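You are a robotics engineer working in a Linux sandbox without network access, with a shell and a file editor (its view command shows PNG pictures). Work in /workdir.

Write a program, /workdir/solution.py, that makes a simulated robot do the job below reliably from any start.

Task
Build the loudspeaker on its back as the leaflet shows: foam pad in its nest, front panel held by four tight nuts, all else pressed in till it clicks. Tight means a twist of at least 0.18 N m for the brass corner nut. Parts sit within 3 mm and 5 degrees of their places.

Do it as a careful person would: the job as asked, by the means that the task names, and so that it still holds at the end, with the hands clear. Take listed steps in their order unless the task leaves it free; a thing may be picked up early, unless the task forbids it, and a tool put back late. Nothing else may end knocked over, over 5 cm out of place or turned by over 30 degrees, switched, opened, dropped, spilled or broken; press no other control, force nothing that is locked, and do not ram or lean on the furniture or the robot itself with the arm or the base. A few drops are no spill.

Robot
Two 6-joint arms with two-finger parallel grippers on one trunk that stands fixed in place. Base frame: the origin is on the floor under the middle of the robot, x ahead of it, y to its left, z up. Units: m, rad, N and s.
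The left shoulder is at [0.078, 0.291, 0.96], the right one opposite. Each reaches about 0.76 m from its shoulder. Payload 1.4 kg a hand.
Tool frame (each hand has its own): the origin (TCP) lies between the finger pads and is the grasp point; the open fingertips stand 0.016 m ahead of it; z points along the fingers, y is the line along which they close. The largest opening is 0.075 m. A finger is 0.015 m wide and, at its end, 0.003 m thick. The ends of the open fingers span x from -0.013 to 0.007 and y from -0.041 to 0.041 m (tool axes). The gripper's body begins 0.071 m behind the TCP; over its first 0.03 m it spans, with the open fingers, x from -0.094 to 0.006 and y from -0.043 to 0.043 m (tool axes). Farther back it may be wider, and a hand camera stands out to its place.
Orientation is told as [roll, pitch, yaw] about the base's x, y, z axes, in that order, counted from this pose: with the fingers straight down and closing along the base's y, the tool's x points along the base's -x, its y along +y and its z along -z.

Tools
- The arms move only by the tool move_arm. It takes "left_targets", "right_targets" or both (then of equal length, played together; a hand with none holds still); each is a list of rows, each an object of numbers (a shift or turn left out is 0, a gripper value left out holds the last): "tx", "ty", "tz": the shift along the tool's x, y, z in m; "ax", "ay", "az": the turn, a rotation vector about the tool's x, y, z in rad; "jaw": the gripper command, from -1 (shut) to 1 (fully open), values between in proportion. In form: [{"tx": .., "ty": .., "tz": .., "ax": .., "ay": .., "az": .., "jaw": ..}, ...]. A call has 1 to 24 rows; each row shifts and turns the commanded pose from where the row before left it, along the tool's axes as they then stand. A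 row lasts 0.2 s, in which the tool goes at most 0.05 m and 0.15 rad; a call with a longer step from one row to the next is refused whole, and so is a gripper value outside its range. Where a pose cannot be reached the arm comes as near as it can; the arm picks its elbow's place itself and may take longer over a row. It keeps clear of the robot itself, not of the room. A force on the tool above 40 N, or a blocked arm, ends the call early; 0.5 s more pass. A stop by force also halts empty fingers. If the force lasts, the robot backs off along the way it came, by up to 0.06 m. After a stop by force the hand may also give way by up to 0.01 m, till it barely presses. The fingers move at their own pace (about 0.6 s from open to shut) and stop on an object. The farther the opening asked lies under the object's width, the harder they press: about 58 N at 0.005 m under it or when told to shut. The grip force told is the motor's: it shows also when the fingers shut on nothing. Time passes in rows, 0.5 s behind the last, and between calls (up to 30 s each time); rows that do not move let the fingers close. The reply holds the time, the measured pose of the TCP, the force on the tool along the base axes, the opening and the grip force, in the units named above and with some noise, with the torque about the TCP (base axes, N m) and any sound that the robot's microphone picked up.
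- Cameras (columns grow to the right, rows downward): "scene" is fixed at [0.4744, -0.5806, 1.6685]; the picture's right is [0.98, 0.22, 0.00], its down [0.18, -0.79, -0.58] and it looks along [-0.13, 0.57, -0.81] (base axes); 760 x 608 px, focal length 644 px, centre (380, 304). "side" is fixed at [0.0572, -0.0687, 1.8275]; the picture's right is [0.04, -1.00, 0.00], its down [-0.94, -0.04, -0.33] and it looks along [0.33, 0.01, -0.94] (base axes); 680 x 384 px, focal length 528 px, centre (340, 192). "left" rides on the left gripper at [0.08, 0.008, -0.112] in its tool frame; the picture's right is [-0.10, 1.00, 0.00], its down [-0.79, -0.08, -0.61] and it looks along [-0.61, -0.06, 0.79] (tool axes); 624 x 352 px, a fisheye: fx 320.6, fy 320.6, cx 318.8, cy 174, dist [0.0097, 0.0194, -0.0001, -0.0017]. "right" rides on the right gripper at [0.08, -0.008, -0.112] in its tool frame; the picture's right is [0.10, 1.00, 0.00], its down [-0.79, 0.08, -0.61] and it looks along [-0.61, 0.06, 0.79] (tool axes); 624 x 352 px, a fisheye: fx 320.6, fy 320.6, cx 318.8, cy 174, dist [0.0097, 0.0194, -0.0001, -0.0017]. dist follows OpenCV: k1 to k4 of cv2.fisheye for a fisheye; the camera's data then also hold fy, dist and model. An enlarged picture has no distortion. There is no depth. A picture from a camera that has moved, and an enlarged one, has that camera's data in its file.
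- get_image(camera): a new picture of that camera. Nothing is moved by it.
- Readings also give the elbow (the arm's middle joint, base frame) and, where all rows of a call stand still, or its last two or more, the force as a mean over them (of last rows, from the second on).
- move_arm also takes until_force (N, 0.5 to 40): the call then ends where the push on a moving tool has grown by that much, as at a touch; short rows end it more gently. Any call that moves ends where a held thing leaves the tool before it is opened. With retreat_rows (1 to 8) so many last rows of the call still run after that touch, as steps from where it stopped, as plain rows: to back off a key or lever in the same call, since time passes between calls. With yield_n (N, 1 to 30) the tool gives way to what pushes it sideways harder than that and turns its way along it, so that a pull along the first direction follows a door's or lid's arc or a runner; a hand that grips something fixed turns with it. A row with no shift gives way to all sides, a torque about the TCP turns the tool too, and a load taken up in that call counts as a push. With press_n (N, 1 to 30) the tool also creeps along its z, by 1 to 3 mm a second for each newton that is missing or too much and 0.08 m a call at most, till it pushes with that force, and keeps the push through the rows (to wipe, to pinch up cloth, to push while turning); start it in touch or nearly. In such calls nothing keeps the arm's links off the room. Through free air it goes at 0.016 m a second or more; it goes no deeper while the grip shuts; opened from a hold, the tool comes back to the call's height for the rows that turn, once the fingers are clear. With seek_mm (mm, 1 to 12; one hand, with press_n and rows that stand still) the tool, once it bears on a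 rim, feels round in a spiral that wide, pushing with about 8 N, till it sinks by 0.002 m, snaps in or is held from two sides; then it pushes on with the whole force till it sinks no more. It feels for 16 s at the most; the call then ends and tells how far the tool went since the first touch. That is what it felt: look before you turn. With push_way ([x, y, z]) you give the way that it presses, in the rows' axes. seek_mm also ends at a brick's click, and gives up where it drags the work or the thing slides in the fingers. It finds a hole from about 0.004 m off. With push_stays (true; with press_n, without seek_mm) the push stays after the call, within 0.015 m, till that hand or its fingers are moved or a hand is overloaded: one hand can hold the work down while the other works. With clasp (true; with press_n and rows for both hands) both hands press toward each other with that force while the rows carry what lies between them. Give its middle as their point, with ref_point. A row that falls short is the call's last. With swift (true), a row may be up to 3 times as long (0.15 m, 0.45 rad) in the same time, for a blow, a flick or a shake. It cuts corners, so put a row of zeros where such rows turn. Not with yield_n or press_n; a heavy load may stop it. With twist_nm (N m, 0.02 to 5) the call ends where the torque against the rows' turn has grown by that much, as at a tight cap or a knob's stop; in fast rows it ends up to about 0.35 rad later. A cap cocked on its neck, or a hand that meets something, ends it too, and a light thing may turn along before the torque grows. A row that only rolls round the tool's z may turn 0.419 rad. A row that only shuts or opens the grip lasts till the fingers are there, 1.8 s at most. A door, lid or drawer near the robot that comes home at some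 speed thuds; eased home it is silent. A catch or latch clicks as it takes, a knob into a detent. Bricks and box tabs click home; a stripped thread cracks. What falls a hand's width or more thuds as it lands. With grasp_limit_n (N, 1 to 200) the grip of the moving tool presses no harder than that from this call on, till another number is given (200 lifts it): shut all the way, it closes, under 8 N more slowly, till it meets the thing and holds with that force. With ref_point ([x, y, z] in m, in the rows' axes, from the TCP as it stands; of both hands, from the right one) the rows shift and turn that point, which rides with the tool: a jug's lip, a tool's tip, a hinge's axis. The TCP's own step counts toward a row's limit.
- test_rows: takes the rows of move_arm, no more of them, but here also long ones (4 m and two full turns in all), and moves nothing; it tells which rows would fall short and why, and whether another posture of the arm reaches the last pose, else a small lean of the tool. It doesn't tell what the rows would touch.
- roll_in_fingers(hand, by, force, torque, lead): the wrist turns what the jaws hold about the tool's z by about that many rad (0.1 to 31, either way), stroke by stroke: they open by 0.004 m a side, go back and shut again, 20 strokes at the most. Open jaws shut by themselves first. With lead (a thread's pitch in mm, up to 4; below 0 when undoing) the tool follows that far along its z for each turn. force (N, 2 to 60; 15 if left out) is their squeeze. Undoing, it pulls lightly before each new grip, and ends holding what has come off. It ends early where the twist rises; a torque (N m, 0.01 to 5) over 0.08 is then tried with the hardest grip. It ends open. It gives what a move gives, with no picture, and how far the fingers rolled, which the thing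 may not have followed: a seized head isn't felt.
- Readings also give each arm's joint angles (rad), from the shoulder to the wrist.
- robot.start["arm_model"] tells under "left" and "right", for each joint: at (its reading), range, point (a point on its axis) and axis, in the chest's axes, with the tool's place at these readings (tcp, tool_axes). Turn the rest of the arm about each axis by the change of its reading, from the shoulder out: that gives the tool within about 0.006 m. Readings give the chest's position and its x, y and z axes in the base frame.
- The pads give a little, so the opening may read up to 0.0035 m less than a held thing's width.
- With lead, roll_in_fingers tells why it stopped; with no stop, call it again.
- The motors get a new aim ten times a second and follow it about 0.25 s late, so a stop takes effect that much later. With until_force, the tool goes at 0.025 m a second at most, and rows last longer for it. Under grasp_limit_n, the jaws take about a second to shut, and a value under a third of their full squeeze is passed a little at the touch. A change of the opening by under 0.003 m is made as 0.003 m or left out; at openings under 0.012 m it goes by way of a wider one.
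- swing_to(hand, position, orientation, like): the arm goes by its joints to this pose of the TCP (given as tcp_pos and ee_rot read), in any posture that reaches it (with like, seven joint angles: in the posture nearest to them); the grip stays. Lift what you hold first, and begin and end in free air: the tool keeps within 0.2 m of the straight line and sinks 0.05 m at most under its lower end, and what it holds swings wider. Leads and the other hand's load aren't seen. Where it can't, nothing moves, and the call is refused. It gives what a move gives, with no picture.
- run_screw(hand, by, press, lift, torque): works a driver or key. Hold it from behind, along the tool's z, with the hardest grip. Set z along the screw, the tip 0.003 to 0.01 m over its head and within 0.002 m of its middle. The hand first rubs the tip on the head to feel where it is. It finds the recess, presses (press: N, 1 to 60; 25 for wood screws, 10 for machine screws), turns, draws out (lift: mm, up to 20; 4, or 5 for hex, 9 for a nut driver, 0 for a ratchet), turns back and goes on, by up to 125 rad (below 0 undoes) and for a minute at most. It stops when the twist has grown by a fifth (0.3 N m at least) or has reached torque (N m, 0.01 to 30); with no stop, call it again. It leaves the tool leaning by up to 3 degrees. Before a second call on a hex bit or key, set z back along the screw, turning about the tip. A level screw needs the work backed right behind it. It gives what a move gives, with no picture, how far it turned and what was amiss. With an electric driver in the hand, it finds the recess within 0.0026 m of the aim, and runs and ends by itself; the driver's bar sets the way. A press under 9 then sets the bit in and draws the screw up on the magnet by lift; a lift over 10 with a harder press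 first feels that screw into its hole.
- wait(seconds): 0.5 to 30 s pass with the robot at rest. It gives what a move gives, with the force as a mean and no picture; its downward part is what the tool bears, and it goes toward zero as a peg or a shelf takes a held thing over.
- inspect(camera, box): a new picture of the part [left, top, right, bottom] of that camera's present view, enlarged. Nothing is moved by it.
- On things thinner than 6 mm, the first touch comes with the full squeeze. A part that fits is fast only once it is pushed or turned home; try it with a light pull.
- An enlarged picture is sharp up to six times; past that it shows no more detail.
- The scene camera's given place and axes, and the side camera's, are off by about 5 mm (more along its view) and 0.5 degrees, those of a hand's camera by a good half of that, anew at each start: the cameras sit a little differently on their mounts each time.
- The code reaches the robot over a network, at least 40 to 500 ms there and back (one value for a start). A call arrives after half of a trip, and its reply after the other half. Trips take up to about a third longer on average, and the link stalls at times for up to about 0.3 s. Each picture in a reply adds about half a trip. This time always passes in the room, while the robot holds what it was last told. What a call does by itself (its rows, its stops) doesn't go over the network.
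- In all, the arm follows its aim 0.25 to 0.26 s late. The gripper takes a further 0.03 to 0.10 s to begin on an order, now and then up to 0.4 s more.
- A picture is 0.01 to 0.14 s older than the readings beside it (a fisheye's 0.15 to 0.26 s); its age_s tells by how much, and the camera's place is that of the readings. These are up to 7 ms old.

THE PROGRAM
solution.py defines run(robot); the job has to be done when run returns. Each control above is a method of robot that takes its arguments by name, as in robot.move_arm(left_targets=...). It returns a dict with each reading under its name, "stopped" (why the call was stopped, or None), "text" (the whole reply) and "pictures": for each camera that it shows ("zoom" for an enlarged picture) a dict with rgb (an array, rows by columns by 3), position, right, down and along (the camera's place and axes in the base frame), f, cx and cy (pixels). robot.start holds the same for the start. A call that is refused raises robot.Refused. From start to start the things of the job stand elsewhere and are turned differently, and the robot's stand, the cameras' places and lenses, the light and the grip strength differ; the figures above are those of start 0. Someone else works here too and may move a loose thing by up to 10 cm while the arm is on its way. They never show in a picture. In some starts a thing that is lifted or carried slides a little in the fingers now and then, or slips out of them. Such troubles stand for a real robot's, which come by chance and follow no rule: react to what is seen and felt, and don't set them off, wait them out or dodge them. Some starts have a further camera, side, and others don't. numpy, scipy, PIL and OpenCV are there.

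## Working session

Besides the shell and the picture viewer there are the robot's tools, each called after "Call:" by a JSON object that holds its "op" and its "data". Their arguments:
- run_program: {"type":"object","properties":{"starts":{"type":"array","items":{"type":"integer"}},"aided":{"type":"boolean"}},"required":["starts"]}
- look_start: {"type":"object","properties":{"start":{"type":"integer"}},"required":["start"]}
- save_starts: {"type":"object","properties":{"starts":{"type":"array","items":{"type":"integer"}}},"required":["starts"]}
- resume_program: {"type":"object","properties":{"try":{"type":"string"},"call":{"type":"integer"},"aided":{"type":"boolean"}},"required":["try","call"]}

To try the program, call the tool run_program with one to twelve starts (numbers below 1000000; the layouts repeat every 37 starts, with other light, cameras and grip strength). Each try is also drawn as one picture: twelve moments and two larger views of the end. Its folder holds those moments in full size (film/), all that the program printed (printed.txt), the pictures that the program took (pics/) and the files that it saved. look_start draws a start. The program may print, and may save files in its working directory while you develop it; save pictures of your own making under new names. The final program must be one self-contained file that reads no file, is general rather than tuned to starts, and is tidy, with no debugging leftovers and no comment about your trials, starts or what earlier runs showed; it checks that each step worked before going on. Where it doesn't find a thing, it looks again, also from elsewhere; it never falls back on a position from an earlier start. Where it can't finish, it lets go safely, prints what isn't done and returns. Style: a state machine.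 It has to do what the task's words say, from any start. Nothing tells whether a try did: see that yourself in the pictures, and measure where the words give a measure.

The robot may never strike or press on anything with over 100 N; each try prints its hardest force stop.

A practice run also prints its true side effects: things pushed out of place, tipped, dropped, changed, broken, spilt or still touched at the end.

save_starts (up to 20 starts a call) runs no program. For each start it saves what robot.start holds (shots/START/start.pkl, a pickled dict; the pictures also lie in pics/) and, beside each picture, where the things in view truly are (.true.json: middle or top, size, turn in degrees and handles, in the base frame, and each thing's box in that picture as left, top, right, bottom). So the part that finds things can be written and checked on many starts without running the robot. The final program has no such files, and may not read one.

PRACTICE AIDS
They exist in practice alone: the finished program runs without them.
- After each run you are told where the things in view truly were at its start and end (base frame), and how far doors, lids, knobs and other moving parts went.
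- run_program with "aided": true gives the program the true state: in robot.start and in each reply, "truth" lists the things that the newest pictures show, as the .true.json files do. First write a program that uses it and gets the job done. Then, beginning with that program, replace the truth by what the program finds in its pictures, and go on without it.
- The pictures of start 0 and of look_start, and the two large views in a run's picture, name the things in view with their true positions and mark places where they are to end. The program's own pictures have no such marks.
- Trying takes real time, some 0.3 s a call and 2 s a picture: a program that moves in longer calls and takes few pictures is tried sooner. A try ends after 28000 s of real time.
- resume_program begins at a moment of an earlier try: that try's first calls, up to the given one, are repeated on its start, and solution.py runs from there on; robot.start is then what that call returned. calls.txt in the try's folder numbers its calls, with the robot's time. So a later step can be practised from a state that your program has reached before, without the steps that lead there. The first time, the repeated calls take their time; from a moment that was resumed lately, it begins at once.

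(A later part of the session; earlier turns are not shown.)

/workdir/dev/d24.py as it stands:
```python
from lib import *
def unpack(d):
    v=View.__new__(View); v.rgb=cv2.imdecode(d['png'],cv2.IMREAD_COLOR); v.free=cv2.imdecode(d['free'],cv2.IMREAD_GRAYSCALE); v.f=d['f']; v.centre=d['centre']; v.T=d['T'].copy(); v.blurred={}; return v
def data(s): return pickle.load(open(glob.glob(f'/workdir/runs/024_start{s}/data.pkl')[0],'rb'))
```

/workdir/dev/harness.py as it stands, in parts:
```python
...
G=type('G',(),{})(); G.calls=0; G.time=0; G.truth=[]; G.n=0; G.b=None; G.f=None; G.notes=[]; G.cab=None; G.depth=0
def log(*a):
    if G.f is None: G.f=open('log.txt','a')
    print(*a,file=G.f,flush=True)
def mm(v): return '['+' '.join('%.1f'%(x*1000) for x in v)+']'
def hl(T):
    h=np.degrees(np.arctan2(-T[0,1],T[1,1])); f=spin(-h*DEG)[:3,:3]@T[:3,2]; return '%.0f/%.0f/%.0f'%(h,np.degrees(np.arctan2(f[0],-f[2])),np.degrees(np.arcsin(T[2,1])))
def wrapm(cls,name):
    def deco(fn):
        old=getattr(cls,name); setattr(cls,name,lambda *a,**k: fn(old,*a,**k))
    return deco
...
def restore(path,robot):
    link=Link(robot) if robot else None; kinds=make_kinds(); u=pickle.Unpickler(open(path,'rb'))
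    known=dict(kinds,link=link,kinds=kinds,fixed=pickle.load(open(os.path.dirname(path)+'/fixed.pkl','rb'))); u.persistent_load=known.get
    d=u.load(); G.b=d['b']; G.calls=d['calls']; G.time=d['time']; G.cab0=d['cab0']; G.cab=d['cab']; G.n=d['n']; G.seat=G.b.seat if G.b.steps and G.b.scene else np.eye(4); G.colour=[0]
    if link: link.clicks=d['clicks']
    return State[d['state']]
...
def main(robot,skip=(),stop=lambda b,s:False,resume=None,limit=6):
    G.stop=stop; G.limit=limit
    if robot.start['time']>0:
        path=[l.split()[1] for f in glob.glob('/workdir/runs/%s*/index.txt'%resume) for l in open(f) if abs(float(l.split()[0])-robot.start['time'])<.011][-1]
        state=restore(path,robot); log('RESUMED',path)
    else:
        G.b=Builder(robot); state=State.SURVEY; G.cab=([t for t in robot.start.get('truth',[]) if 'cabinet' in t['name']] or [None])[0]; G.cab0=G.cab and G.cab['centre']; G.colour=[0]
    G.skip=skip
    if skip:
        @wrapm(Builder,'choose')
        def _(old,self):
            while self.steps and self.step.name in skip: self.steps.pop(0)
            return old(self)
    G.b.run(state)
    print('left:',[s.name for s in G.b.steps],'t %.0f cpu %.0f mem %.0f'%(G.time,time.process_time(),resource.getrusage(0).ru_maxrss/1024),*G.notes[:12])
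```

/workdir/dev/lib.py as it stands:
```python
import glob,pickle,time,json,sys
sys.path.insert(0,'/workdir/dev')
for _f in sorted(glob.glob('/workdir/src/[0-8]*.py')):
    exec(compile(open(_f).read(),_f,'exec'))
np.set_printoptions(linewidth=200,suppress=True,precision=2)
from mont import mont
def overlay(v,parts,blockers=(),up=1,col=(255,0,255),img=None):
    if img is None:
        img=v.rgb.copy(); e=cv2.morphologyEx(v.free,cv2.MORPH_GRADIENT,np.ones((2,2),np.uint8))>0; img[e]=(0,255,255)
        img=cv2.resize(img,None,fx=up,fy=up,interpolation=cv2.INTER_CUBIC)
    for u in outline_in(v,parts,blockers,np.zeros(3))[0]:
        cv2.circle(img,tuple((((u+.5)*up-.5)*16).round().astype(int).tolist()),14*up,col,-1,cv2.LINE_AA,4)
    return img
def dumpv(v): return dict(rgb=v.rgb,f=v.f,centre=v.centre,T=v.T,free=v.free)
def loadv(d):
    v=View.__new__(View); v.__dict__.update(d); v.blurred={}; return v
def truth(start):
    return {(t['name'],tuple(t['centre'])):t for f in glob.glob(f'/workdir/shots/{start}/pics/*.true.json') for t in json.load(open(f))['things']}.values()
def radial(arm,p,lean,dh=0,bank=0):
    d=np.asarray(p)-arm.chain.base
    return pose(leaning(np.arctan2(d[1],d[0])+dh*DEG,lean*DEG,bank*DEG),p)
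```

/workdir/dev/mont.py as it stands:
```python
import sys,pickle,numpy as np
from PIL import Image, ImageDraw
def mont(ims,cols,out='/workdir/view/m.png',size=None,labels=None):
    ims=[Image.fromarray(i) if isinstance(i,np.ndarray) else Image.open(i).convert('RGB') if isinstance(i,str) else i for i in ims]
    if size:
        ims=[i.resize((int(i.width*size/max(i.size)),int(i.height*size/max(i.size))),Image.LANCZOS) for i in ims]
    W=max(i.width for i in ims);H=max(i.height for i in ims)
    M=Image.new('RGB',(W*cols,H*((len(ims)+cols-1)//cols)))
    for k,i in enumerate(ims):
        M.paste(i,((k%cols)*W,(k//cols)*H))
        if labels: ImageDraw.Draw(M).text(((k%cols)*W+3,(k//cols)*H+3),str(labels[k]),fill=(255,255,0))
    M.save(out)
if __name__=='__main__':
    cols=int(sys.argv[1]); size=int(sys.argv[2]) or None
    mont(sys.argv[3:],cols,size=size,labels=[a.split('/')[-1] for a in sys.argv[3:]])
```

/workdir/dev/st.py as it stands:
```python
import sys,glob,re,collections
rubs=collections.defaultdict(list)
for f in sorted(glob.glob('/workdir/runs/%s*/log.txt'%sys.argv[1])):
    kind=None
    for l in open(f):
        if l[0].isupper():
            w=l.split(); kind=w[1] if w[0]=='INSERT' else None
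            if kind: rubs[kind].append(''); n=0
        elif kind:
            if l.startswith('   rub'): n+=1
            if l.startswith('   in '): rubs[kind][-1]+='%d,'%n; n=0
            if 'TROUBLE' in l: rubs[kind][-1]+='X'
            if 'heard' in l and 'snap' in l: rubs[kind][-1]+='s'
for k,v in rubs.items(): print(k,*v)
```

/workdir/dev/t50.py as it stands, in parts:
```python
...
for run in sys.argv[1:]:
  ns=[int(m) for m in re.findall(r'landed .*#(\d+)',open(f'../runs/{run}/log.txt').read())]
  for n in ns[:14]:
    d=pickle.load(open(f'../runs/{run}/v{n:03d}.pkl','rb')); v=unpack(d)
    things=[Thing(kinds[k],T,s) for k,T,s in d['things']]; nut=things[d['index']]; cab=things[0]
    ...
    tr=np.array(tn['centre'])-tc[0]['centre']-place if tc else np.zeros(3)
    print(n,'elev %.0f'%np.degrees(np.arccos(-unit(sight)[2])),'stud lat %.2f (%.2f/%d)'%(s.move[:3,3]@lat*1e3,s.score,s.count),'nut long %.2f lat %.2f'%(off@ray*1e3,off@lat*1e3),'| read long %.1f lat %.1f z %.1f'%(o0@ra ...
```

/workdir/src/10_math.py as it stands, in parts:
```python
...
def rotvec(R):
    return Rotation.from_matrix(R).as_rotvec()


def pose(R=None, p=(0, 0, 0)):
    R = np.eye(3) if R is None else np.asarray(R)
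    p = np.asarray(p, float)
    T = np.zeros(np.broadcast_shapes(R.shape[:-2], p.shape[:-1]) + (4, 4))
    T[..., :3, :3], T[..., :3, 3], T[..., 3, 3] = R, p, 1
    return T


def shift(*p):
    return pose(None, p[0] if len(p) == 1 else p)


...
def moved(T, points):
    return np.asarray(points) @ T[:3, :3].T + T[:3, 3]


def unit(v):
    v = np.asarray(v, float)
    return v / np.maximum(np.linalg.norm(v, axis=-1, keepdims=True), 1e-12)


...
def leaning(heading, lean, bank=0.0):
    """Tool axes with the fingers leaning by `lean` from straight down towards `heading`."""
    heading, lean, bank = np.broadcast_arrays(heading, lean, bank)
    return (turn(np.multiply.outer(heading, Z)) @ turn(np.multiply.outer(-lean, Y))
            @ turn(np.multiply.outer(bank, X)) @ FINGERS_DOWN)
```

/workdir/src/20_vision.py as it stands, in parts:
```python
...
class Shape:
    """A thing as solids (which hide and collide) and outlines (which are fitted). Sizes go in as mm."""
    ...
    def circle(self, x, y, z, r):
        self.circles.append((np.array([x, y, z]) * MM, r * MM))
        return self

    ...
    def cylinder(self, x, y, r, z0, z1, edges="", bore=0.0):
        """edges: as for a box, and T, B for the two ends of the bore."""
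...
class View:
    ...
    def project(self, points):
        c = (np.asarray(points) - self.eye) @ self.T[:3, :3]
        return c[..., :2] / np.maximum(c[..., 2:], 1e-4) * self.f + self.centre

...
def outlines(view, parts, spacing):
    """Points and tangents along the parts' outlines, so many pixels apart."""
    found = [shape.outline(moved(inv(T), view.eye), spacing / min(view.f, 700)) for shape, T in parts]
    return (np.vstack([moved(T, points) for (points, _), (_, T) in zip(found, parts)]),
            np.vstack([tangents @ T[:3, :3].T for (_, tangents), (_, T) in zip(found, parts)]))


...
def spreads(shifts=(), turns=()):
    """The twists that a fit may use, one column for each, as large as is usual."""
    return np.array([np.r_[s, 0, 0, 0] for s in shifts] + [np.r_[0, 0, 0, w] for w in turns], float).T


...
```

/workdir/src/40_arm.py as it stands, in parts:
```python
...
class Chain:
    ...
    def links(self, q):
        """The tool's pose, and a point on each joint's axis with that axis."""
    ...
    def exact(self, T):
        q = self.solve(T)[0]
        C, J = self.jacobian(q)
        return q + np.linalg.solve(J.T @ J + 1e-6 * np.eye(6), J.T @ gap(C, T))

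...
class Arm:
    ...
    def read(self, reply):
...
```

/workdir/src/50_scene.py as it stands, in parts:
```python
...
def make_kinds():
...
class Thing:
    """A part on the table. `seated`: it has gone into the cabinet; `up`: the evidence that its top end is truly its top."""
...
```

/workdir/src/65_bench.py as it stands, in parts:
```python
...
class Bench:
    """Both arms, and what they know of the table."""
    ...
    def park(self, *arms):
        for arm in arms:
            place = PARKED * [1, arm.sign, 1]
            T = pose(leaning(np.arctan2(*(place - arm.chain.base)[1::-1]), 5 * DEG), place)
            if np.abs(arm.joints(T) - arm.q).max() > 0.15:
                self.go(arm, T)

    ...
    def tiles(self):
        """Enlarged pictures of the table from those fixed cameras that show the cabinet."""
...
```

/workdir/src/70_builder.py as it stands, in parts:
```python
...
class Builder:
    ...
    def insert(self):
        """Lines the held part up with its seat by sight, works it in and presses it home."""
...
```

Call:
{"op": "run_program", "data": {"starts": [5], "aided": true}}

```text
start 5: the program ran to its end; ended at 0 s after 5 calls; force stops 0; side effects: none; picture: runs/033_start5/film.png
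truly, at the start (base frame, m): yellow foam pad middle [0.494, 0.39, 0.784], turned 8.0 degrees; cream front panel middle [0.426, 0.222, 0.789], turned -90.0 degrees; green crossover board middle [0.339, 0.415, 0.785], turned -143.0 degrees; blue capacitor middle [0.326, 0.347, 0.779], turned -39.0 degrees; brass corner nut middle [0.321, -0.086, 0.776], turned -90.0 degrees; brass corner nut middle [0.321, -0.144, 0.776], turned -90.0 degrees; brass corner nut middle [0.321, -0.202, 0.776], turned -90.0 degrees; brass corner nut middle [0.321, -0.26, 0.776], turned -90.0 degrees; woofer middle [0.506, -0.116, 0.803], turned -90.0 degrees; silver trim ring middle [0.506, -0.256, 0.775], turned -90.0 degrees; tweeter middle [0.37, -0.277, 0.786], turned 49.0 degrees; grey port tube middle [0.386, -0.063, 0.785], turned 124.0 degrees; grey port tube middle [0.287, -0.321, 0.785], turned -63.0 degrees; speaker cabinet middle [0.426, 0.044, 0.823], turned -90.0 degrees; speaker work board middle [0.426, 0.044, 0.773], turned -90.0 degrees; loudspeaker leaflet middle [0.68, -0.045, 0.893], turned -90.0 degrees
truly, at the end (base frame, m): yellow foam pad middle [0.494, 0.39, 0.784], turned 8.0 degrees; cream front panel middle [0.426, 0.222, 0.789], turned -90.0 degrees; green crossover board middle [0.339, 0.415, 0.785], turned -143.0 degrees; blue capacitor middle [0.326, 0.347, 0.779], turned -39.0 degrees; brass corner nut middle [0.321, -0.086, 0.776], turned -90.0 degrees; brass corner nut middle [0.321, -0.144, 0.776], turned -90.0 degrees; brass corner nut middle [0.321, -0.202, 0.776], turned -90.0 degrees; brass corner nut middle [0.321, -0.26, 0.776], turned -90.0 degrees; woofer middle [0.506, -0.116, 0.803], turned -90.0 degrees; silver trim ring middle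 [0.506, -0.256, 0.775], turned -90.0 degrees; tweeter middle [0.37, -0.277, 0.786], turned 49.0 degrees; grey port tube middle [0.386, -0.063, 0.785], turned 124.0 degrees; grey port tube middle [0.287, -0.321, 0.785], turned -63.0 degrees; speaker cabinet middle [0.426, 0.044, 0.823], turned -90.0 degrees; speaker work board middle [0.426, 0.044, 0.773], turned -90.0 degrees; loudspeaker leaflet middle [0.68, -0.045, 0.893], turned -90.0 degrees
right hand would fall short: row 3, 4, 5, 6 (row 3: joint 4 at its end (1 is at the shoulder); short by 0.012 m and 0.087 rad; no clear posture reaches the last pose from here; it does with the tool turned by [0.262, -0.454, 0.017] rad about the base axes)
left hand would fall short: row 4, 5, 6 (row 4: the arm would meet the other arm; short by 0.013 m and 0.087 rad; no clear posture reaches the last pose from here; it does with the tool turned by [0.017, -0.524, 0.0] rad about the base axes)
right hand would fall short: row 4, 5, 6 (row 4: the arm would meet the other arm; short by 0.067 m and 0.559 rad; no clear posture reaches the last pose from here; it does with the tool turned by [0.244, -0.07, 0.017] rad about the base axes)
right hand would fall short: row 4, 5, 6 (row 4: the arm would meet the other arm; short by 0.018 m and 0.157 rad; no clear posture reaches the last pose from here)
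every row is in reach
```

```bash
cd /workdir && cat > solution.py <<'E'
import sys,os; sys.path.insert(0,'/workdir/dev')
from lib import *
def run(robot):
    b=Bench(robot); b.park(*b.arms); arms={a.side:a for a in b.arms}
    def test(side,T):
        arm=arms[side]; q=arm.chain.exact(shift(.1,0,0.0)@T)
        poses=[arm.chain.links(x)[0] for x in np.linspace(arm.aim,q,12)]+[shift(x,0,0)@T for x in np.arange(.09,-.031,-.01)]
        rows=[]
        for a,c in zip(poses,poses[1:]):
            s=inv(a)@c; rows.append(dict(zip(("tx","ty","tz","ax","ay","az"),np.r_[s[:3,3],rotvec(s[:3,:3])].tolist())))
        try: r=robot.test_rows(**{side+'_targets':rows})
        except robot.Refused as e: return 'REF '+str(e)
        return r['text'][:230]
    print('row 21 is the pose itself')
    print(test('right',pose(leaning(165*DEG,-3*DEG),(.329,.101,.895))))
    print(test('left',pose(leaning(-134*DEG,0),(.33,-.081,.79))))
    print(test('right',pose(leaning(165*DEG,-3*DEG),(.25,.101,.895))))
    print(test('left',pose(leaning(-134*DEG,0),(.25,-.081,.79))))
    print(test('right',pose(leaning(0*DEG,0*DEG),(.18,-.1,.8))))
    print(test('right',pose(leaning(150*DEG,0*DEG),(.2,-.013,.895))))
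E
```

```text
(no output)
```

Call:
{"op": "run_program", "data": {"starts": [5], "aided": true}}

```text
start 5: the program ran to its end; ended at 8 s after 10 calls; force stops 0; side effects: none; picture: runs/034_start5/film.png
truly, at the start (base frame, m): yellow foam pad middle [0.494, 0.39, 0.784], turned 8.0 degrees; cream front panel middle [0.426, 0.222, 0.789], turned -90.0 degrees; green crossover board middle [0.339, 0.415, 0.785], turned -143.0 degrees; blue capacitor middle [0.326, 0.347, 0.779], turned -39.0 degrees; brass corner nut middle [0.321, -0.086, 0.776], turned -90.0 degrees; brass corner nut middle [0.321, -0.144, 0.776], turned -90.0 degrees; brass corner nut middle [0.321, -0.202, 0.776], turned -90.0 degrees; brass corner nut middle [0.321, -0.26, 0.776], turned -90.0 degrees; woofer middle [0.506, -0.116, 0.803], turned -90.0 degrees; silver trim ring middle [0.506, -0.256, 0.775], turned -90.0 degrees; tweeter middle [0.37, -0.277, 0.786], turned 49.0 degrees; grey port tube middle [0.386, -0.063, 0.785], turned 124.0 degrees; grey port tube middle [0.287, -0.321, 0.785], turned -63.0 degrees; speaker cabinet middle [0.426, 0.044, 0.823], turned -90.0 degrees; speaker work board middle [0.426, 0.044, 0.773], turned -90.0 degrees; loudspeaker leaflet middle [0.68, -0.045, 0.893], turned -90.0 degrees
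truly, at the end (base frame, m): yellow foam pad middle [0.494, 0.39, 0.784], turned 8.0 degrees; cream front panel middle [0.426, 0.222, 0.789], turned -90.0 degrees; green crossover board middle [0.339, 0.415, 0.785], turned -143.0 degrees; blue capacitor middle [0.326, 0.347, 0.779], turned -39.0 degrees; brass corner nut middle [0.321, -0.086, 0.776], turned -90.0 degrees; brass corner nut middle [0.321, -0.144, 0.776], turned -90.0 degrees; brass corner nut middle [0.321, -0.202, 0.776], turned -90.0 degrees; brass corner nut middle [0.321, -0.26, 0.776], turned -90.0 degrees; woofer middle [0.506, -0.116, 0.803], turned -90.0 degrees; silver trim ring middle [0.506, -0.256, 0.775], turned -90.0 degrees; tweeter middle [0.37, -0.277, 0.786], turned 49.0 degrees; grey port tube middle [0.386, -0.063, 0.785], turned 124.0 degrees; grey port tube middle [0.287, -0.321, 0.785], turned -63.0 degrees
row 21 is the pose itself
right hand would fall short: row 12, 13 (row 12: joint 4 at its end (1 is at the shoulder); short by 0.012 m and 0.0 rad; another posture of the arm reaches the last pose)
every row is in reach
every row is in reach
left hand would fall short: row 19, 20, 21, 22, 23, 24 (row 19: the arm would meet the robot's body; short by 0.004 m and 0.0 rad; no clear posture reaches the last pose from here; it does with the tool turned by [-0.017, 0.524, 0
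right hand would fall short: row 23, 24 (row 23: the arm would meet the robot's body; short by 0.011 m and 0.0 rad; no clear posture reaches the last pose from here)
every row is in reach
```

```bash
cd /workdir && cat > solution.py <<'E'
import sys,os; sys.path.insert(0,'/workdir/dev')
import harness
from harness import *
@wrapm(Arm,'send')
def _(old,self,rows,**k):
    try: old(self,rows,**k)
    finally: log('      send',self.side,len(rows),hl(self.T),mm(self.T[:3,3]),'q',self.q.round(2),'lag',mm(self.aim-self.q),'F',self.force,self.torque)
@wrapm(Arm,'trim')
def _(old,self,*a,**k):
    for c in('scene','side'):
        if c in G.b.bench.fixed:
            v=G.b.bench.fixed[c]; p=v.project(self.T[:3,3]+.08*Z); self.link('inspect',camera=c,box=np.r_[p-110,p+110].astype(int).tolist())
    old(self,*a,**k)
def run(robot):
    harness.main(robot,resume='032_start5',stop=lambda b,s:s is State.INSERT)
E
```

```text
(no output)
```

Call:
{"op": "resume_program", "data": {"try": "032_start5", "call": 113, "aided": true}}

```text
start 5: the program crashed; ended at 180 s after 0 calls; force stops 0; side effects: none; picture: runs/035_start5/film.png
truly, at the start (base frame, m): yellow foam pad middle [0.494, 0.39, 0.784], turned 8.0 degrees; cream front panel middle [0.426, 0.222, 0.789], turned -90.0 degrees; green crossover board middle [0.339, 0.415, 0.785], turned -143.0 degrees; blue capacitor middle [0.326, 0.347, 0.779], turned -39.0 degrees; brass corner nut middle [0.321, -0.086, 0.776], turned -90.0 degrees; brass corner nut middle [0.321, -0.144, 0.776], turned -90.0 degrees; brass corner nut middle [0.321, -0.202, 0.776], turned -90.0 degrees; brass corner nut middle [0.321, -0.26, 0.776], turned -90.0 degrees; woofer middle [0.506, -0.116, 0.803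], turned -90.0 degrees; silver trim ring middle [0.506, -0.256, 0.775], turned -90.0 degrees; tweeter middle [0.37, -0.277, 0.786], turned 49.0 degrees; grey port tube middle [0.386, -0.063, 0.785], turned 124.0 degrees; grey port tube middle [0.287, -0.321, 0.785], turned -63.0 degrees; speaker cabinet middle [0.426, 0.044, 0.823], turned -90.0 degrees; speaker work board middle [0.426, 0.044, 0.773], turned -90.0 degrees; loudspeaker leaflet middle [0.68, -0.045, 0.893], turned -90.0 degrees
truly, at the end (base frame, m): yellow foam pad middle [0.494, 0.39, 0.784], turned 8.0 degrees; cream front panel middle [0.425, 0.044, 0.86], turned -90.0 degrees; green crossover board middle [0.339, 0.415, 0.785], turned -143.0 degrees; blue capacitor middle [0.327, 0.348, 0.779], turned 47.0 degrees; brass corner nut middle [0.333, -0.08, 0.776], turned -96.0 degrees; brass corner nut middle [0.321, -0.144, 0.776], turned -90.0 degrees; brass corner nut middle [0.321, -0.202, 0.776], turned -90.0 degrees; brass corner nut middle [0.321, -0.26, 0.776], turned -90.0 degrees; woofer middle [0.506, -0.116, 0.803], turned -90.0 degrees; silver trim ring middle [0.506, -0.256, 0.775], turned -90.0 degrees; tweeter middle [0.37, -0.277, 0.786], turned 49.0 degrees; grey port tube middle [0.391, -0.061, 0.784], turned 45.0 degrees; grey port tube middle [0.261, -0.35, 0.773], turned -160.0 degrees; speaker cabinet middle [0.426, 0.044, 0.823], turned -90.0 degrees; speaker work board middle [0.426, 0.044, 0.773], turned -90.0 degrees; loudspeaker leaflet middle [0.68, -0.045, 0.893], turned -90.0 degrees
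truly, parts that move: lighter trigger slides from 0 (shut) to 3 (open) mm: -0 at the start, -0 to -0 on the way, -0 at the end
Traceback (most recent call last):
  File "solution.py", line 15, in run
    harness.main(robot,resume='032_start5',stop=lambda b,s:s is State.INSERT)
    ~~~~~~~~~~~~^^^^^^^^^^^^^^^^^^^^^^^^^^^^^^^^^^^^^^^^^^^^^^^^^^^^^^^^^^^^^
  File "/workdir/dev/harness.py", line 154, in main
    path=[l.split()[1] for f in glob.glob('/workdir/runs/%s*/index.txt'%resume) for l in open(f) if abs(float(l.split()[0])-robot.start['time'])<.011][-1]
         ~~~~~~~~~~~~~~~~~~~~~~~~~~~~~~~~~~~~~~~~~~~~~~~~~~~~~~~~~~~~~~~~~~~~~~~~~~~~~~~~~~~~~~~~~~~~~~~~~~~~~~~~~~~~~~~~~~~~~~~~~~~~~~~~~~~~~~~~~~~~~^^^^
IndexError: list index out of range
```

```bash
cd /workdir; grep -E 'ck01[01]' runs/032_start5/index.txt; sed -n 108,116p runs/032_start5/calls.txt; head -3 runs/032_start5/calls.txt
```

```text
168.500 /workdir/runs/032_start5/ck0104.pkl
170.600 /workdir/runs/032_start5/ck0105.pkl
176.800 /workdir/runs/032_start5/ck0110.pkl
180.300 /workdir/runs/032_start5/ck0113.pkl
180.300 /workdir/runs/032_start5/ck0113.pkl
108 174.1 s move_arm
109 176.1 s move_arm
110 176.8 s swing_to
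111 178.4 s move_arm
112 180.3 s move_arm
113 180.4 s inspect
114 182.2 s move_arm
115 186.0 s move_arm
116 191.5 s move_arm
1 3.0 s move_arm
2 3.8 s swing_to
3 6.7 s move_arm
```

```bash
cd /workdir && python3 - <<'E'
s=open('dev/harness.py').read()
old=s[s.index("        path=[l.split()[1] for f in glob"):s.index("        state=restore(path,robot)")]
s=s.replace(old,"""        path=min(((abs(float(l.split()[0])-robot.start['time']),-i,l.split()[1]) for f in glob.glob('/workdir/runs/%s*/index.txt'%resume) for i,l in enumerate(open(f))))[2]
""")
open('dev/harness.py','w').write(s)
E
```

```text
(no output)
```

Call:
{"op": "resume_program", "data": {"try": "032_start5", "call": 113, "aided": true}}

```text
start 5: the program ran to its end; ended at 222 s after 25 calls; force stops 0; side effects: none; picture: runs/036_start5/film.png
truly, at the start (base frame, m): yellow foam pad middle [0.494, 0.39, 0.784], turned 8.0 degrees; cream front panel middle [0.426, 0.222, 0.789], turned -90.0 degrees; green crossover board middle [0.339, 0.415, 0.785], turned -143.0 degrees; blue capacitor middle [0.326, 0.347, 0.779], turned -39.0 degrees; brass corner nut middle [0.321, -0.086, 0.776], turned -90.0 degrees; brass corner nut middle [0.321, -0.144, 0.776], turned -90.0 degrees; brass corner nut middle [0.321, -0.202, 0.776], turned -90.0 degrees; brass corner nut middle [0.321, -0.26, 0.776], turned -90.0 degrees; woofer middle [0.506, -0.116, 0.803], turned -90.0 degrees; silver trim ring middle [0.506, -0.256, 0.775], turned -90.0 degrees; tweeter middle [0.37, -0.277, 0.786], turned 49.0 degrees; grey port tube middle [0.386, -0.063, 0.785], turned 124.0 degrees; grey port tube middle [0.287, -0.321, 0.785], turned -63.0 degrees; speaker cabinet middle [0.426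, 0.044, 0.823], turned -90.0 degrees; speaker work board middle [0.426, 0.044, 0.773], turned -90.0 degrees; loudspeaker leaflet middle [0.68, -0.045, 0.893], turned -90.0 degrees
truly, at the end (base frame, m): yellow foam pad middle [0.494, 0.39, 0.784], turned 8.0 degrees; cream front panel middle [0.425, 0.044, 0.86], turned -90.0 degrees; green crossover board middle [0.339, 0.415, 0.785], turned -143.0 degrees; blue capacitor middle [0.327, 0.348, 0.779], turned 47.0 degrees; brass corner nut middle [0.349, -0.085, 0.776], turned -114.0 degrees; brass corner nut middle [0.321, -0.144, 0.776], turned -90.0 degrees; brass corner nut middle [0.321, -0.202, 0.776], turned -90.0 degrees; brass corner nut middle [0.321, -0.26, 0.776], turned -90.0 degrees; woofer middle [0.506, -0.116, 0.803], turned -90.0 degrees; silver trim ring middle [0.506, -0.256, 0.775], turned -90.0 degrees; tweeter middle [0.37, -0.277, 0.786], turned 49.0 degrees; grey port tube middle [0.391, -0.061, 0.784], turned 45.0 degrees; grey port tube middle [0.261, -0.35, 0.773], turned -160.0 degrees
left: ['nut', 'nut', 'nut', 'nut', 'tube', 'tube', 'tweeter', 'woofer', 'ring'] t 222 cpu 1 mem 118
```

```bash
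cd /workdir && cut -c1-210 runs/036_start5/log.txt | head -24; ls runs/036_start5/pics
```

```text
RESUMED /workdir/runs/032_start5/ck0113.pkl
PICK nut c113 t180
      send right 5 -45/-10/-0 [338.5 -101.5 836.4] q [0.49 0.45 1.85 0.86 1.45 1.28] lag [2.6 -25.5 -20.8 17.6 -1.8 1.3] F [ 0.3 -0.1 -1. ] [ 0.01 -0.04 -0.02]
      send right 16 -54/6/-0 [219.2 -519.1 1032.7] q [-0.95 -0.    1.57  1.45  1.63  0.  ] lag [-5.4 -8.8 -21.6 13.3 9.8 -15.2] F [ 0.9  0.4 -1.9] [-0.01 -0.03 -0.06]
      send left 24 -134/1/1 [349.9 -91.7 908.2] q [ 1.    0.89  0.78  1.44  1.51 -1.27] lag [27.9 -0.9 31.5 -26.5 2.7 -7.9] F [-2.6  2.5 -0.3] [ 0.05 -0.04  0.04]
      send left 7 -134/-0/1 [358.5 -86.9 818.4] q [ 0.99  0.91  1.1   1.09  1.54 -1.28] lag [34.8 0.7 55.8 -22.3 4.7 27.4] F [-0.3 -0.1  0.4] [-0.03  0.01  0.01]
   see nut l -134/-0/1 0.58 moved [-0.8 2.0 -0.1] 0.0deg tilt 0 err [-1.6 0.2 0.3] y-96 t0 #13
      send left 5 -134/-0/1 [357.0 -83.4 795.2] q [ 0.99  0.92  1.18  1.01  1.53 -1.27] lag [43.7 5.2 43.6 -16.7 -22.4 28.8] F [-0.4  2.6  0.9] [0.01 0.01 0.01]
      send left 6 -134/-0/1 [353.6 -82.3 783.4] q [ 1.    0.93  1.2   0.98  1.53 -1.27] lag [44.0 9.9 41.0 -20.3 -22.8 32.8] F [0.  0.8 0.5] [ 0.05 -0.05  0.01]
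      send left 4 -134/4/-1 [348.7 -81.8 785.7] q [ 0.98  0.93  1.18  1.02  1.45 -1.28] lag [29.8 -4.5 29.9 -11.5 -25.7 13.1] F [-2.1  1.9  0.1] [ 0.01 -0.04  0.05]
      send left 4 -133/9/-3 [344.1 -87.9 780.3] q [ 0.96  0.96  1.15  1.03  1.36 -1.29] lag [28.1 -3.6 42.2 -19.1 -29.2 11.4] F [-2.1  2.3  0.6] [-0.01 -0.05  0.  ]
      send left 4 -132/12/-4 [342.8 -90.1 788.7] q [ 0.94  0.96  1.11  1.08  1.3  -1.29] lag [27.3 -6.1 49.1 -19.8 -31.3 6.5] F [-2.3  2.8 -0.1] [ 0.   -0.02  0.02]
   trim -132/12/-4 [13.8 4.7 2.5] -> [3.0 -3.1 7.8] 3 calls
      send left 1 -133/13/-4 [341.7 -89.8 787.6] q [ 0.94  0.96  1.11  1.08  1.29 -1.29] lag [28.3 -7.3 46.5 -20.1 -24.1 11.0] F [-2.6  2.3 -0.2] [ 0.05 -0.05  0.02]
   jaw 0 -> 20.4
   see nut l -133/13/-4 0.60 moved [2.6 2.8 1.0] 1.8deg tilt 2 err [-2.3 -0.7 0.6] y-113 t1 #14
      send left 8 -132/12/-4 [351.0 -89.0 818.7] q [ 0.93  0.96  0.99  1.2   1.3  -1.29] lag [27.5 -56.7 35.7 -6.6 -6.9 6.8] F [-0.5 -0.1 -1.2] [-0.04  0.    0.03]
FINISH nut c128 t205
      send left 4 -135/13/-3 [345.5 -87.2 798.4] q [ 0.93  0.93  1.12  1.1   1.29 -1.36] lag [34.4 -61.0 55.2 -28.0 -22.6 4.6] F [ 2.7 -2.8 -1.4] [0.05 0.03 0.01]
   held 0.57 [0.1 -0.4 0.3 4.1 0.4 -1.0] w 20.4 err [-1.0 0.8 0.0] y-115 t1 #15
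      send left 4 -135/13/-3 [345.0 -88.6 790.3] q [ 0.93  0.93  1.15  1.05  1.28 -1.35] lag [40.8 -51.6 58.5 -38.5 -22.1 38.4] F [ 2.2 -2.2 -1.2] [ 0.01 -0.02 -0.02]
      send left 6 -135/13/-2 [346.6 -91.4 788.0] q [ 0.94  0.93  1.16  1.03  1.29 -1.34] lag [44.1 -48.6 67.8 -39.9 4.8 32.9] F [ 3.9 -2.7  0.5] [ 0.03  0.05 -0.03]
      send left 2 -135/14/-1 [353.4 -93.2 791.7] q [ 0.93  0.94  1.14  1.03  1.29 -1.34] lag [25.9 -17.4 37.9 -13.2 -2.9 15.6] F [-1.7  2.1 -0.3] [-0.02  0.04 -0.02]
      send left 1 -134/14/-1 [353.9 -94.0 793.0] q [ 0.93  0.94  1.13  1.03  1.29 -1.34] lag [25.6 -17.8 44.4 -17.2 -3.3 14.7] F [-2.6  2.4 -0.8] [-0.01 -0.02  0.01]
137_zoom.json
137_zoom.png
143_zoom.json
143_zoom.png
146_zoom.json
146_zoom.png
147_zoom.json
147_zoom.png
153_zoom.json
153_zoom.png
156_zoom.json
156_zoom.png
```

```bash
cd /workdir && for f in runs/02[5-9]*/log.txt runs/03[0-2]*/log.txt; do awk -v f=$f '/^[A-Z_]+ /{st=$0} /left the tool/&&/!/{print f, st, $0}' $f; done | cut -c1-150; ls -d runs/02[5-9]* runs/03[0-2]* | tr '\n' ' '; python3 dev/st.py 028 | head -30
```

```text
runs/026_start3/log.txt PICK capacitor call 196 t 346 cpu 46       ! 204 stopped in row 7 (left hand): the held thing left the tool; the commanded pos
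runs/028_start3/log.txt PICK nut c95 t173       ! 102 stopped in row 7 (right hand): the held thing left the tool; the commanded pose is now the measu
runs/028_start3/log.txt SCREW nut c229 t429       ! 237 stopped in row 10 (left hand): the held thing left the tool; the commanded pose is now the mea
runs/028_start3/log.txt SCREW nut c249 t480       ! 254 stopped in row 10 (left hand): the held thing left the tool; the commanded pose is now the mea
runs/028_start3/log.txt SCREW nut c266 t510       ! 271 stopped in row 17 (left hand): the held thing left the tool; the commanded pose is now the mea
runs/028_start3/log.txt SCREW nut c285 t550       ! 290 stopped in row 12 (left hand): the held thing left the tool; the commanded pose is now the mea
runs/028_start3/log.txt SCREW nut c312 t604       ! 317 stopped in row 9 (left hand): the held thing left the tool; the commanded pose is now the meas
runs/028_start3/log.txt SCREW nut c330 t637       ! 335 stopped in row 10 (left hand): the held thing left the tool; the commanded pose is now the mea
runs/028_start3/log.txt SCREW nut c347 t668       ! 352 stopped in row 10 (left hand): the held thing left the tool; the commanded pose is now the mea
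runs/028_start3/log.txt SCREW nut c364 t700       ! 369 stopped in row 10 (left hand): the held thing left the tool; the commanded pose is now the mea
runs/028_start3/log.txt SCREW nut c381 t732       ! 386 stopped in row 10 (left hand): the held thing left the tool; the commanded pose is now the mea
runs/028_start3/log.txt SCREW nut c398 t762       ! 403 stopped in row 10 (left hand): the held thing left the tool; the commanded pose is now the mea
runs/028_start3/log.txt SCREW nut c415 t793       ! 420 stopped in row 10 (left hand): the held thing left the tool; the commanded pose is now the mea
runs/028_start3/log.txt SCREW nut c432 t824       ! 437 stopped in row 9 (left hand): the held thing left the tool; the commanded pose is now the meas
runs/028_start3/log.txt SCREW nut c449 t856       ! 454 stopped in row 10 (left hand): the held thing left the tool; the commanded pose is now the mea
runs/028_start3/log.txt SCREW nut c493 t934       ! 498 stopped in row 11 (left hand): the held thing left the tool; the commanded pose is now the mea
runs/028_start3/log.txt SCREW nut c518 t976       ! 523 stopped in row 10 (left hand): the held thing left the tool; the commanded pose is now the mea
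runs/028_start3/log.txt SCREW nut c535 t1006       ! 540 stopped in row 9 (left hand): the held thing left the tool; the commanded pose is now the mea
runs/028_start3/log.txt SCREW nut c552 t1036       ! 558 stopped in row 10 (left hand): the held thing left the tool; the commanded pose is now the me
runs/028_start4/log.txt SCREW nut c179 t420       ! 184 stopped in row 11 (left hand): the held thing left the tool; the commanded pose is now the mea
runs/028_start4/log.txt SCREW nut c315 t744       ! 322 stopped in row 13 (left hand): the held thing left the tool; the commanded pose is now the mea
runs/028_start4/log.txt SCREW nut c336 t796       ! 341 stopped in row 11 (left hand): the held thing left the tool; the commanded pose is now the mea
runs/028_start4/log.txt SCREW nut c358 t842       ! 365 stopped in row 11 (left hand): the held thing left the tool; the commanded pose is now the mea
runs/028_start4/log.txt SCREW nut c659 t1513       ! 667 stopped in row 17 (right hand): the held thing left the tool; the commanded pose is now the m
runs/028_start4/log.txt SCREW nut c692 t1604       ! 699 stopped in row 16 (right hand): the held thing left the tool; the commanded pose is now the m
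runs/028_start4/log.txt SCREW nut c735 t1693       ! 741 stopped in row 17 (right hand): the held thing left the tool; the commanded pose is now the m
runs/028_start5/log.txt SCREW nut c173 t367       ! 178 stopped in row 11 (left hand): the held thing left the tool; the commanded pose is now the mea
runs/028_start5/log.txt SCREW nut c193 t403       ! 198 stopped in row 11 (left hand): the held thing left the tool; the commanded pose is now the mea
runs/028_start5/log.txt SCREW nut c219 t446       ! 224 stopped in row 12 (left hand): the held thing left the tool; the commanded pose is now the mea
runs/028_start5/log.txt SCREW nut c303 t586       ! 310 stopped in row 10 (left hand): the held thing left the tool; the commanded pose is now the mea
runs/028_start5/log.txt SCREW nut c316 t605       ! 321 stopped in row 10 (left hand): the held thing left the tool; the commanded pose is now the mea
runs/028_start5/log.txt SCREW nut c327 t621       ! 332 stopped in row 11 (left hand): the held thing left the tool; the commanded pose is now the mea
runs/028_start5/log.txt SCREW nut c338 t637       ! 343 stopped in row 9 (left hand): the held thing left the tool; the commanded pose is now the meas
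runs/028_start5/log.txt SCREW nut c355 t666       ! 362 stopped in row 10 (left hand): the held thing left the tool; the commanded pose is now the mea
runs/028_start5/log.txt SCREW nut c382 t712       ! 387 stopped in row 10 (left hand): the held thing left the tool; the commanded pose is now the mea
runs/028_start5/log.txt SCREW nut c393 t728       ! 398 stopped in row 12 (left hand): the held thing left the tool; the commanded pose is now the mea
runs/028_start5/log.txt SCREW nut c406 t748       ! 411 stopped in row 12 (left hand): the held thing left the tool; the commanded pose is now the mea
runs/028_start5/log.txt SCREW nut c419 t767       ! 424 stopped in row 11 (left hand): the held thing left the tool; the commanded pose is now the mea
runs/028_start5/log.txt SCREW nut c438 t802       ! 443 stopped in row 12 (left hand): the held thing left the tool; the commanded pose is now the mea
runs/028_start5/log.txt SCREW nut c457 t836       ! 462 stopped in row 14 (left hand): the held thing left the tool; the commanded pose is now the mea
runs/028_start5/log.txt SCREW nut c470 t858       ! 475 stopped in row 15 (left hand): the held thing left the tool; the commanded pose is now the mea
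runs/028_start5/log.txt SCREW nut c483 t879       ! 488 stopped in row 12 (left hand): the held thing left the tool; the commanded pose is now the mea
runs/028_start5/log.txt SCREW nut c496 t899       ! 505 stopped in row 12 (left hand): the held thing left the tool; the commanded pose is now the mea
runs/028_start5/log.txt SCREW nut c513 t939       ! 518 stopped in row 15 (left hand): the held thing left the tool; the commanded pose is now the mea
runs/028_start5/log.txt SCREW nut c534 t978       ! 539 stopped in row 11 (left hand): the held thing left the tool; the commanded pose is now the mea
runs/030_start3/log.txt INSERT nut c535 t823       ! 536 stopped in row 5 (left hand): the held thing left the tool; the commanded pose is now the mea
runs/030_start5/log.txt INSERT nut c109 t178       ! 110 stopped in row 5 (right hand): the held thing left the tool; the commanded pose is now the me
runs/032_start3/log.txt INSERT panel c68 t124       ! 70 stopped in row 6 (left hand): the held thing left the tool; the commanded pose is now the mea
runs/032_start5/log.txt INSERT nut c104 t168       ! 105 stopped in row 5 (right hand): the held thing left the tool; the commanded pose is now the me
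runs/032_start5/log.txt INSERT nut c126 t205       ! 127 stopped in row 5 (left hand): the held thing left the tool; the commanded pose is now the mea
runs/025_start2 runs/025_start3 runs/026_start2 runs/026_start3 runs/027_start3 runs/028_start0 runs/028_start1 runs/028_start2 runs/028_start3 runs/028_start4 runs/028_start5 runs/028_start6 runs/028_start7 runs/028_start8 runs/028_start9 runs/029_start8 runs/030_start10 runs/030_start11 runs/030_start12 runs/030_start3 runs/030_start4 runs/030_start5 runs/031_start3 runs/032_start10 runs/032_start11 runs/032_start3 runs/032_start5 crossover 4,0,s 2,2,s 4,0,s
capacitor 5,0,s 4,0,s 8,0,s
foam 0,0, 1,0, 1,0,
panel 2,0, 0,0, 0,0, 4,0, 5,0, 4,0, 3,0,
nut X 6, 0, 15, X 17, 2, 16, 1, X X X X X X
tube 0,0, 2,0, 3,0, 1,0, 4,0, 1,0, 1,0, 1,0,
tweeter 0,0,s 4,0,s 4,0, 4,0,s
woofer 1,X 1,8,s 4,0,s 4,0,s
ring 0,0, 0,0, 1,0, 1,0, 1,0, 0,0, X 0,0, 0,0, 0,0, 0,0, 0,0, 0,0, 1,0, X X X X X 0,0, 0,0, 0,0, 0,0, 0,0, 0,0, 10,4,
```

```bash
cd /workdir/dev && cat > t52.py <<'E'
from lib import *
from d24 import unpack
import re
kinds=make_kinds(); tiles=[]
for run in sys.argv[1:]:
  txt=open(f'../runs/{run}/log.txt').read()
  ns=[int(m) for m in re.findall(r'INSERT nut[^\n]*\n(?:.*held.*\n).*cabinet.*#(\d+)',txt)]
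  for n in ns[:4]:
    d=pickle.load(open(f'../runs/{run}/v{n:03d}.pkl','rb')); v=unpack(d)
    things=[Thing(kinds[k],T,s) for k,T,s in d['things']]; nut=things[d['index']]; cab=things[0]
    parts=[t.part for t in things if t.seated]
    place=min((np.r_[s,FACE]*MM for s in STUDS),key=lambda p:np.linalg.norm(moved(cab.T,p)-nut.middle))
    point=moved(cab.T,place)
    f=fit([v],parts,point,spreads(np.diag([0.002,0.002,0.001]),np.diag([0.004,0.004,0.01])),[nut.part])
    base=moved(f.move,point); ray=unit((base-v.eye)*[1,1,0]); lat=np.cross(Z,ray)
    stud=Shape().cylinder(0,0,3,0,12,"ts")
    s=fit([v],[(stud,shift(base))],base,spreads(np.diag([.0007,.0007,1e-5])),[nut.part])
    print(run,n,'elev %.0f'%np.degrees(np.arccos(-unit(base-v.eye)[2])),'stud long %.2f lat %.2f (%.2f/%d)'%(s.move[:3,3]@ray*1e3,s.move[:3,3]@lat*1e3,s.score,s.count),(s.move[:3,3]*1e3).round(2))
    c=v.cut(base+.006*Z,.008); p=v.project(base+.008*Z).astype(int); im=cv2.resize(v.rgb[p[1]-45:p[1]+45,p[0]-45:p[0]+45],None,fx=4,fy=4,interpolation=cv2.INTER_CUBIC)
    for T,col in((shift(base),(255,0,255)),(s.move@shift(base),(0,255,0))):
        for x in v.project(outlines(v,[(stud,T)],4)[0]): cv2.circle(im,tuple(((x-p+45+.5)*4).astype(int).tolist()),1,col,-1)
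    tiles.append(cv2.resize(im,(360,360)))
tiles+=[0*tiles[0]]*(-len(tiles)%4)
cv2.imwrite('../view/m.png',np.vstack([np.hstack(tiles[i:i+4]) for i in range(0,len(tiles),4)])[...,::-1])
E
export OMP_NUM_THREADS=1 OPENBLAS_NUM_THREADS=1; python3 t52.py 032_start10 032_start11 030_start4
```

```text
032_start10 13 elev 24 stud long 0.00 lat 0.00 (0.00/0) [0. 0. 0.]
032_start10 22 elev 59 stud long -0.05 lat -0.54 (0.31/22) [ 0.26 -0.47 -0.  ]
032_start10 58 elev 65 stud long 0.00 lat 0.00 (0.00/0) [0. 0. 0.]
032_start10 94 elev 65 stud long 0.02 lat -0.52 (0.23/19) [ 0.31 -0.42 -0.  ]
032_start11 13 elev 36 stud long 0.00 lat 0.00 (0.00/0) [0. 0. 0.]
032_start11 22 elev 56 stud long 0.04 lat 0.10 (0.33/20) [0.07 0.08 0.  ]
032_start11 35 elev 49 stud long 0.08 lat -0.29 (0.36/17) [ 0.26 -0.15  0.  ]
032_start11 44 elev 65 stud long -0.07 lat -0.29 (0.18/22) [ 0.09 -0.28 -0.  ]
```

View /workdir/view/m.png

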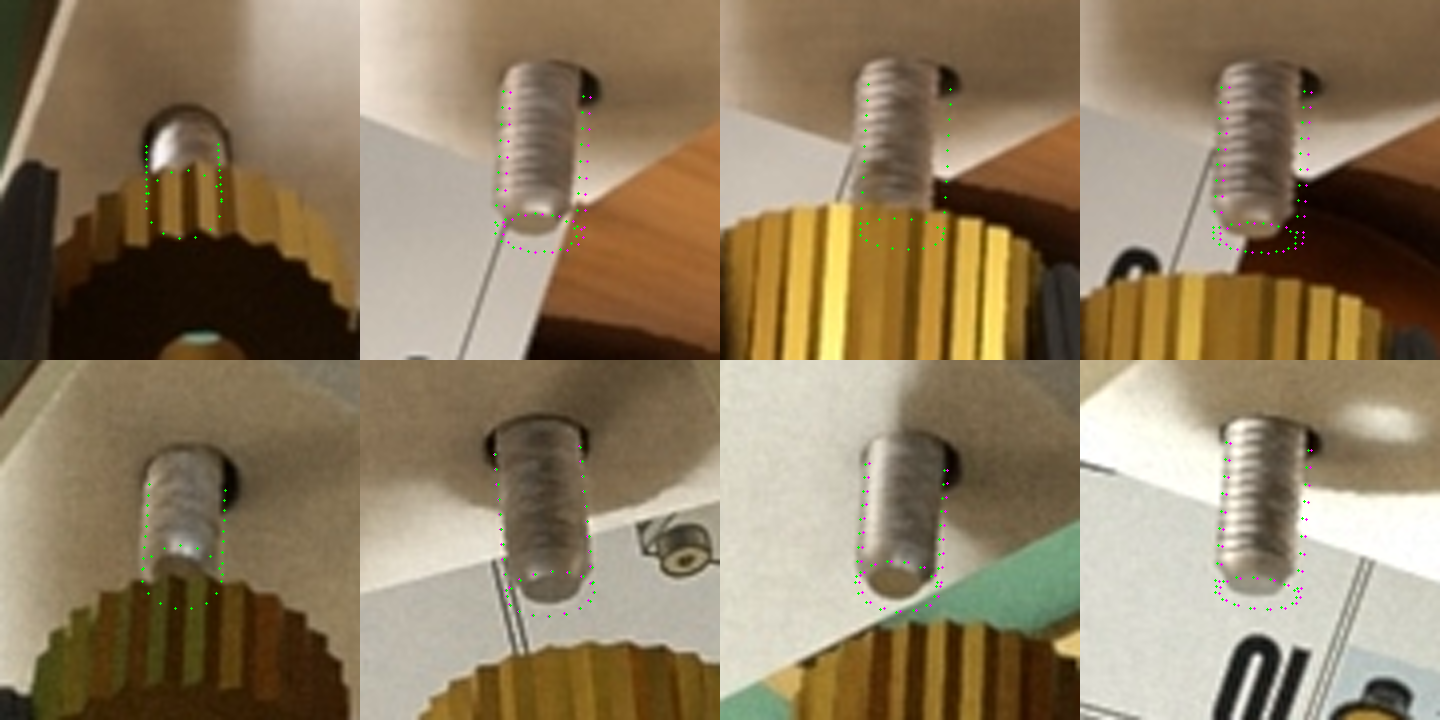

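```bash
cd /workdir/dev && sed -i 's/stud=Shape().cylinder(0,0,3,0,12,"ts")/stud=Shape().cylinder(0,0,R,0,H-C,"s").cylinder(0,0,R-C,0,H,"t"); stud.solids=stud.solids[1:]/; s/^kinds=make_kinds(); tiles=\[\]/kinds=make_kinds(); tiles=[]; R,H,C=map(float,os.environ["P"].split())/; s/^import re/import re,os/' t52.py; export OMP_NUM_THREADS=1 OPENBLAS_NUM_THREADS=1; for P in "2.6 11.3 0.8" "2.8 11.3 0.8" "2.7 11.6 0.8" "2.7 11.0 0.8" "2.7 11.3 1.0" "2.7 11.3 0.8"; do echo $P; P=$P python3 t52.py 032_start10 032_start11 | grep -v 0.00/0 | cut -c10-70 | awk '{printf "%s/%s%s  ", $7,$9,$10} END{print ""}'; done
```

```text
2.6 11.3 0.8
-0.11/-0.67(0.53/20)  -0.01/-0.64(0.44/22)  0.31/0.17(0.53/22)  0.22/-0.25(0.55/17)  0.07/-0.33(0.57/20)  
2.8 11.3 0.8
-0.12/-0.67(0.56/20)  -0.04/-0.71(0.46/22)  0.19/0.18(0.61/22)  0.24/-0.26(0.62/17)  0.01/-0.44(0.54/20)  
2.7 11.6 0.8
-0.39/-0.64(0.53/20)  -0.25/-0.67(0.43/22)  0.00/0.16(0.57/22)  0.07/-0.26(0.61/18)  -0.24/-0.41(0.53/22)  
2.7 11.0 0.8
0.20/-0.64(0.54/20)  0.08/-0.63(0.47/20)  0.40/0.18(0.50/22)  0.32/-0.24(0.56/17)  0.33/-0.33(0.54/20)  
2.7 11.3 1.0
-0.06/-0.63(0.53/20)  0.05/-0.60(0.46/20)  0.37/0.17(0.56/22)  0.25/-0.31(0.57/17)  0.10/-0.33(0.55/20)  
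2.7 11.3 0.8
-0.12/-0.64(0.55/20)  -0.01/-0.68(0.45/22)  0.26/0.19(0.59/22)  0.24/-0.26(0.62/17)  0.05/-0.33(0.58/20)  
```

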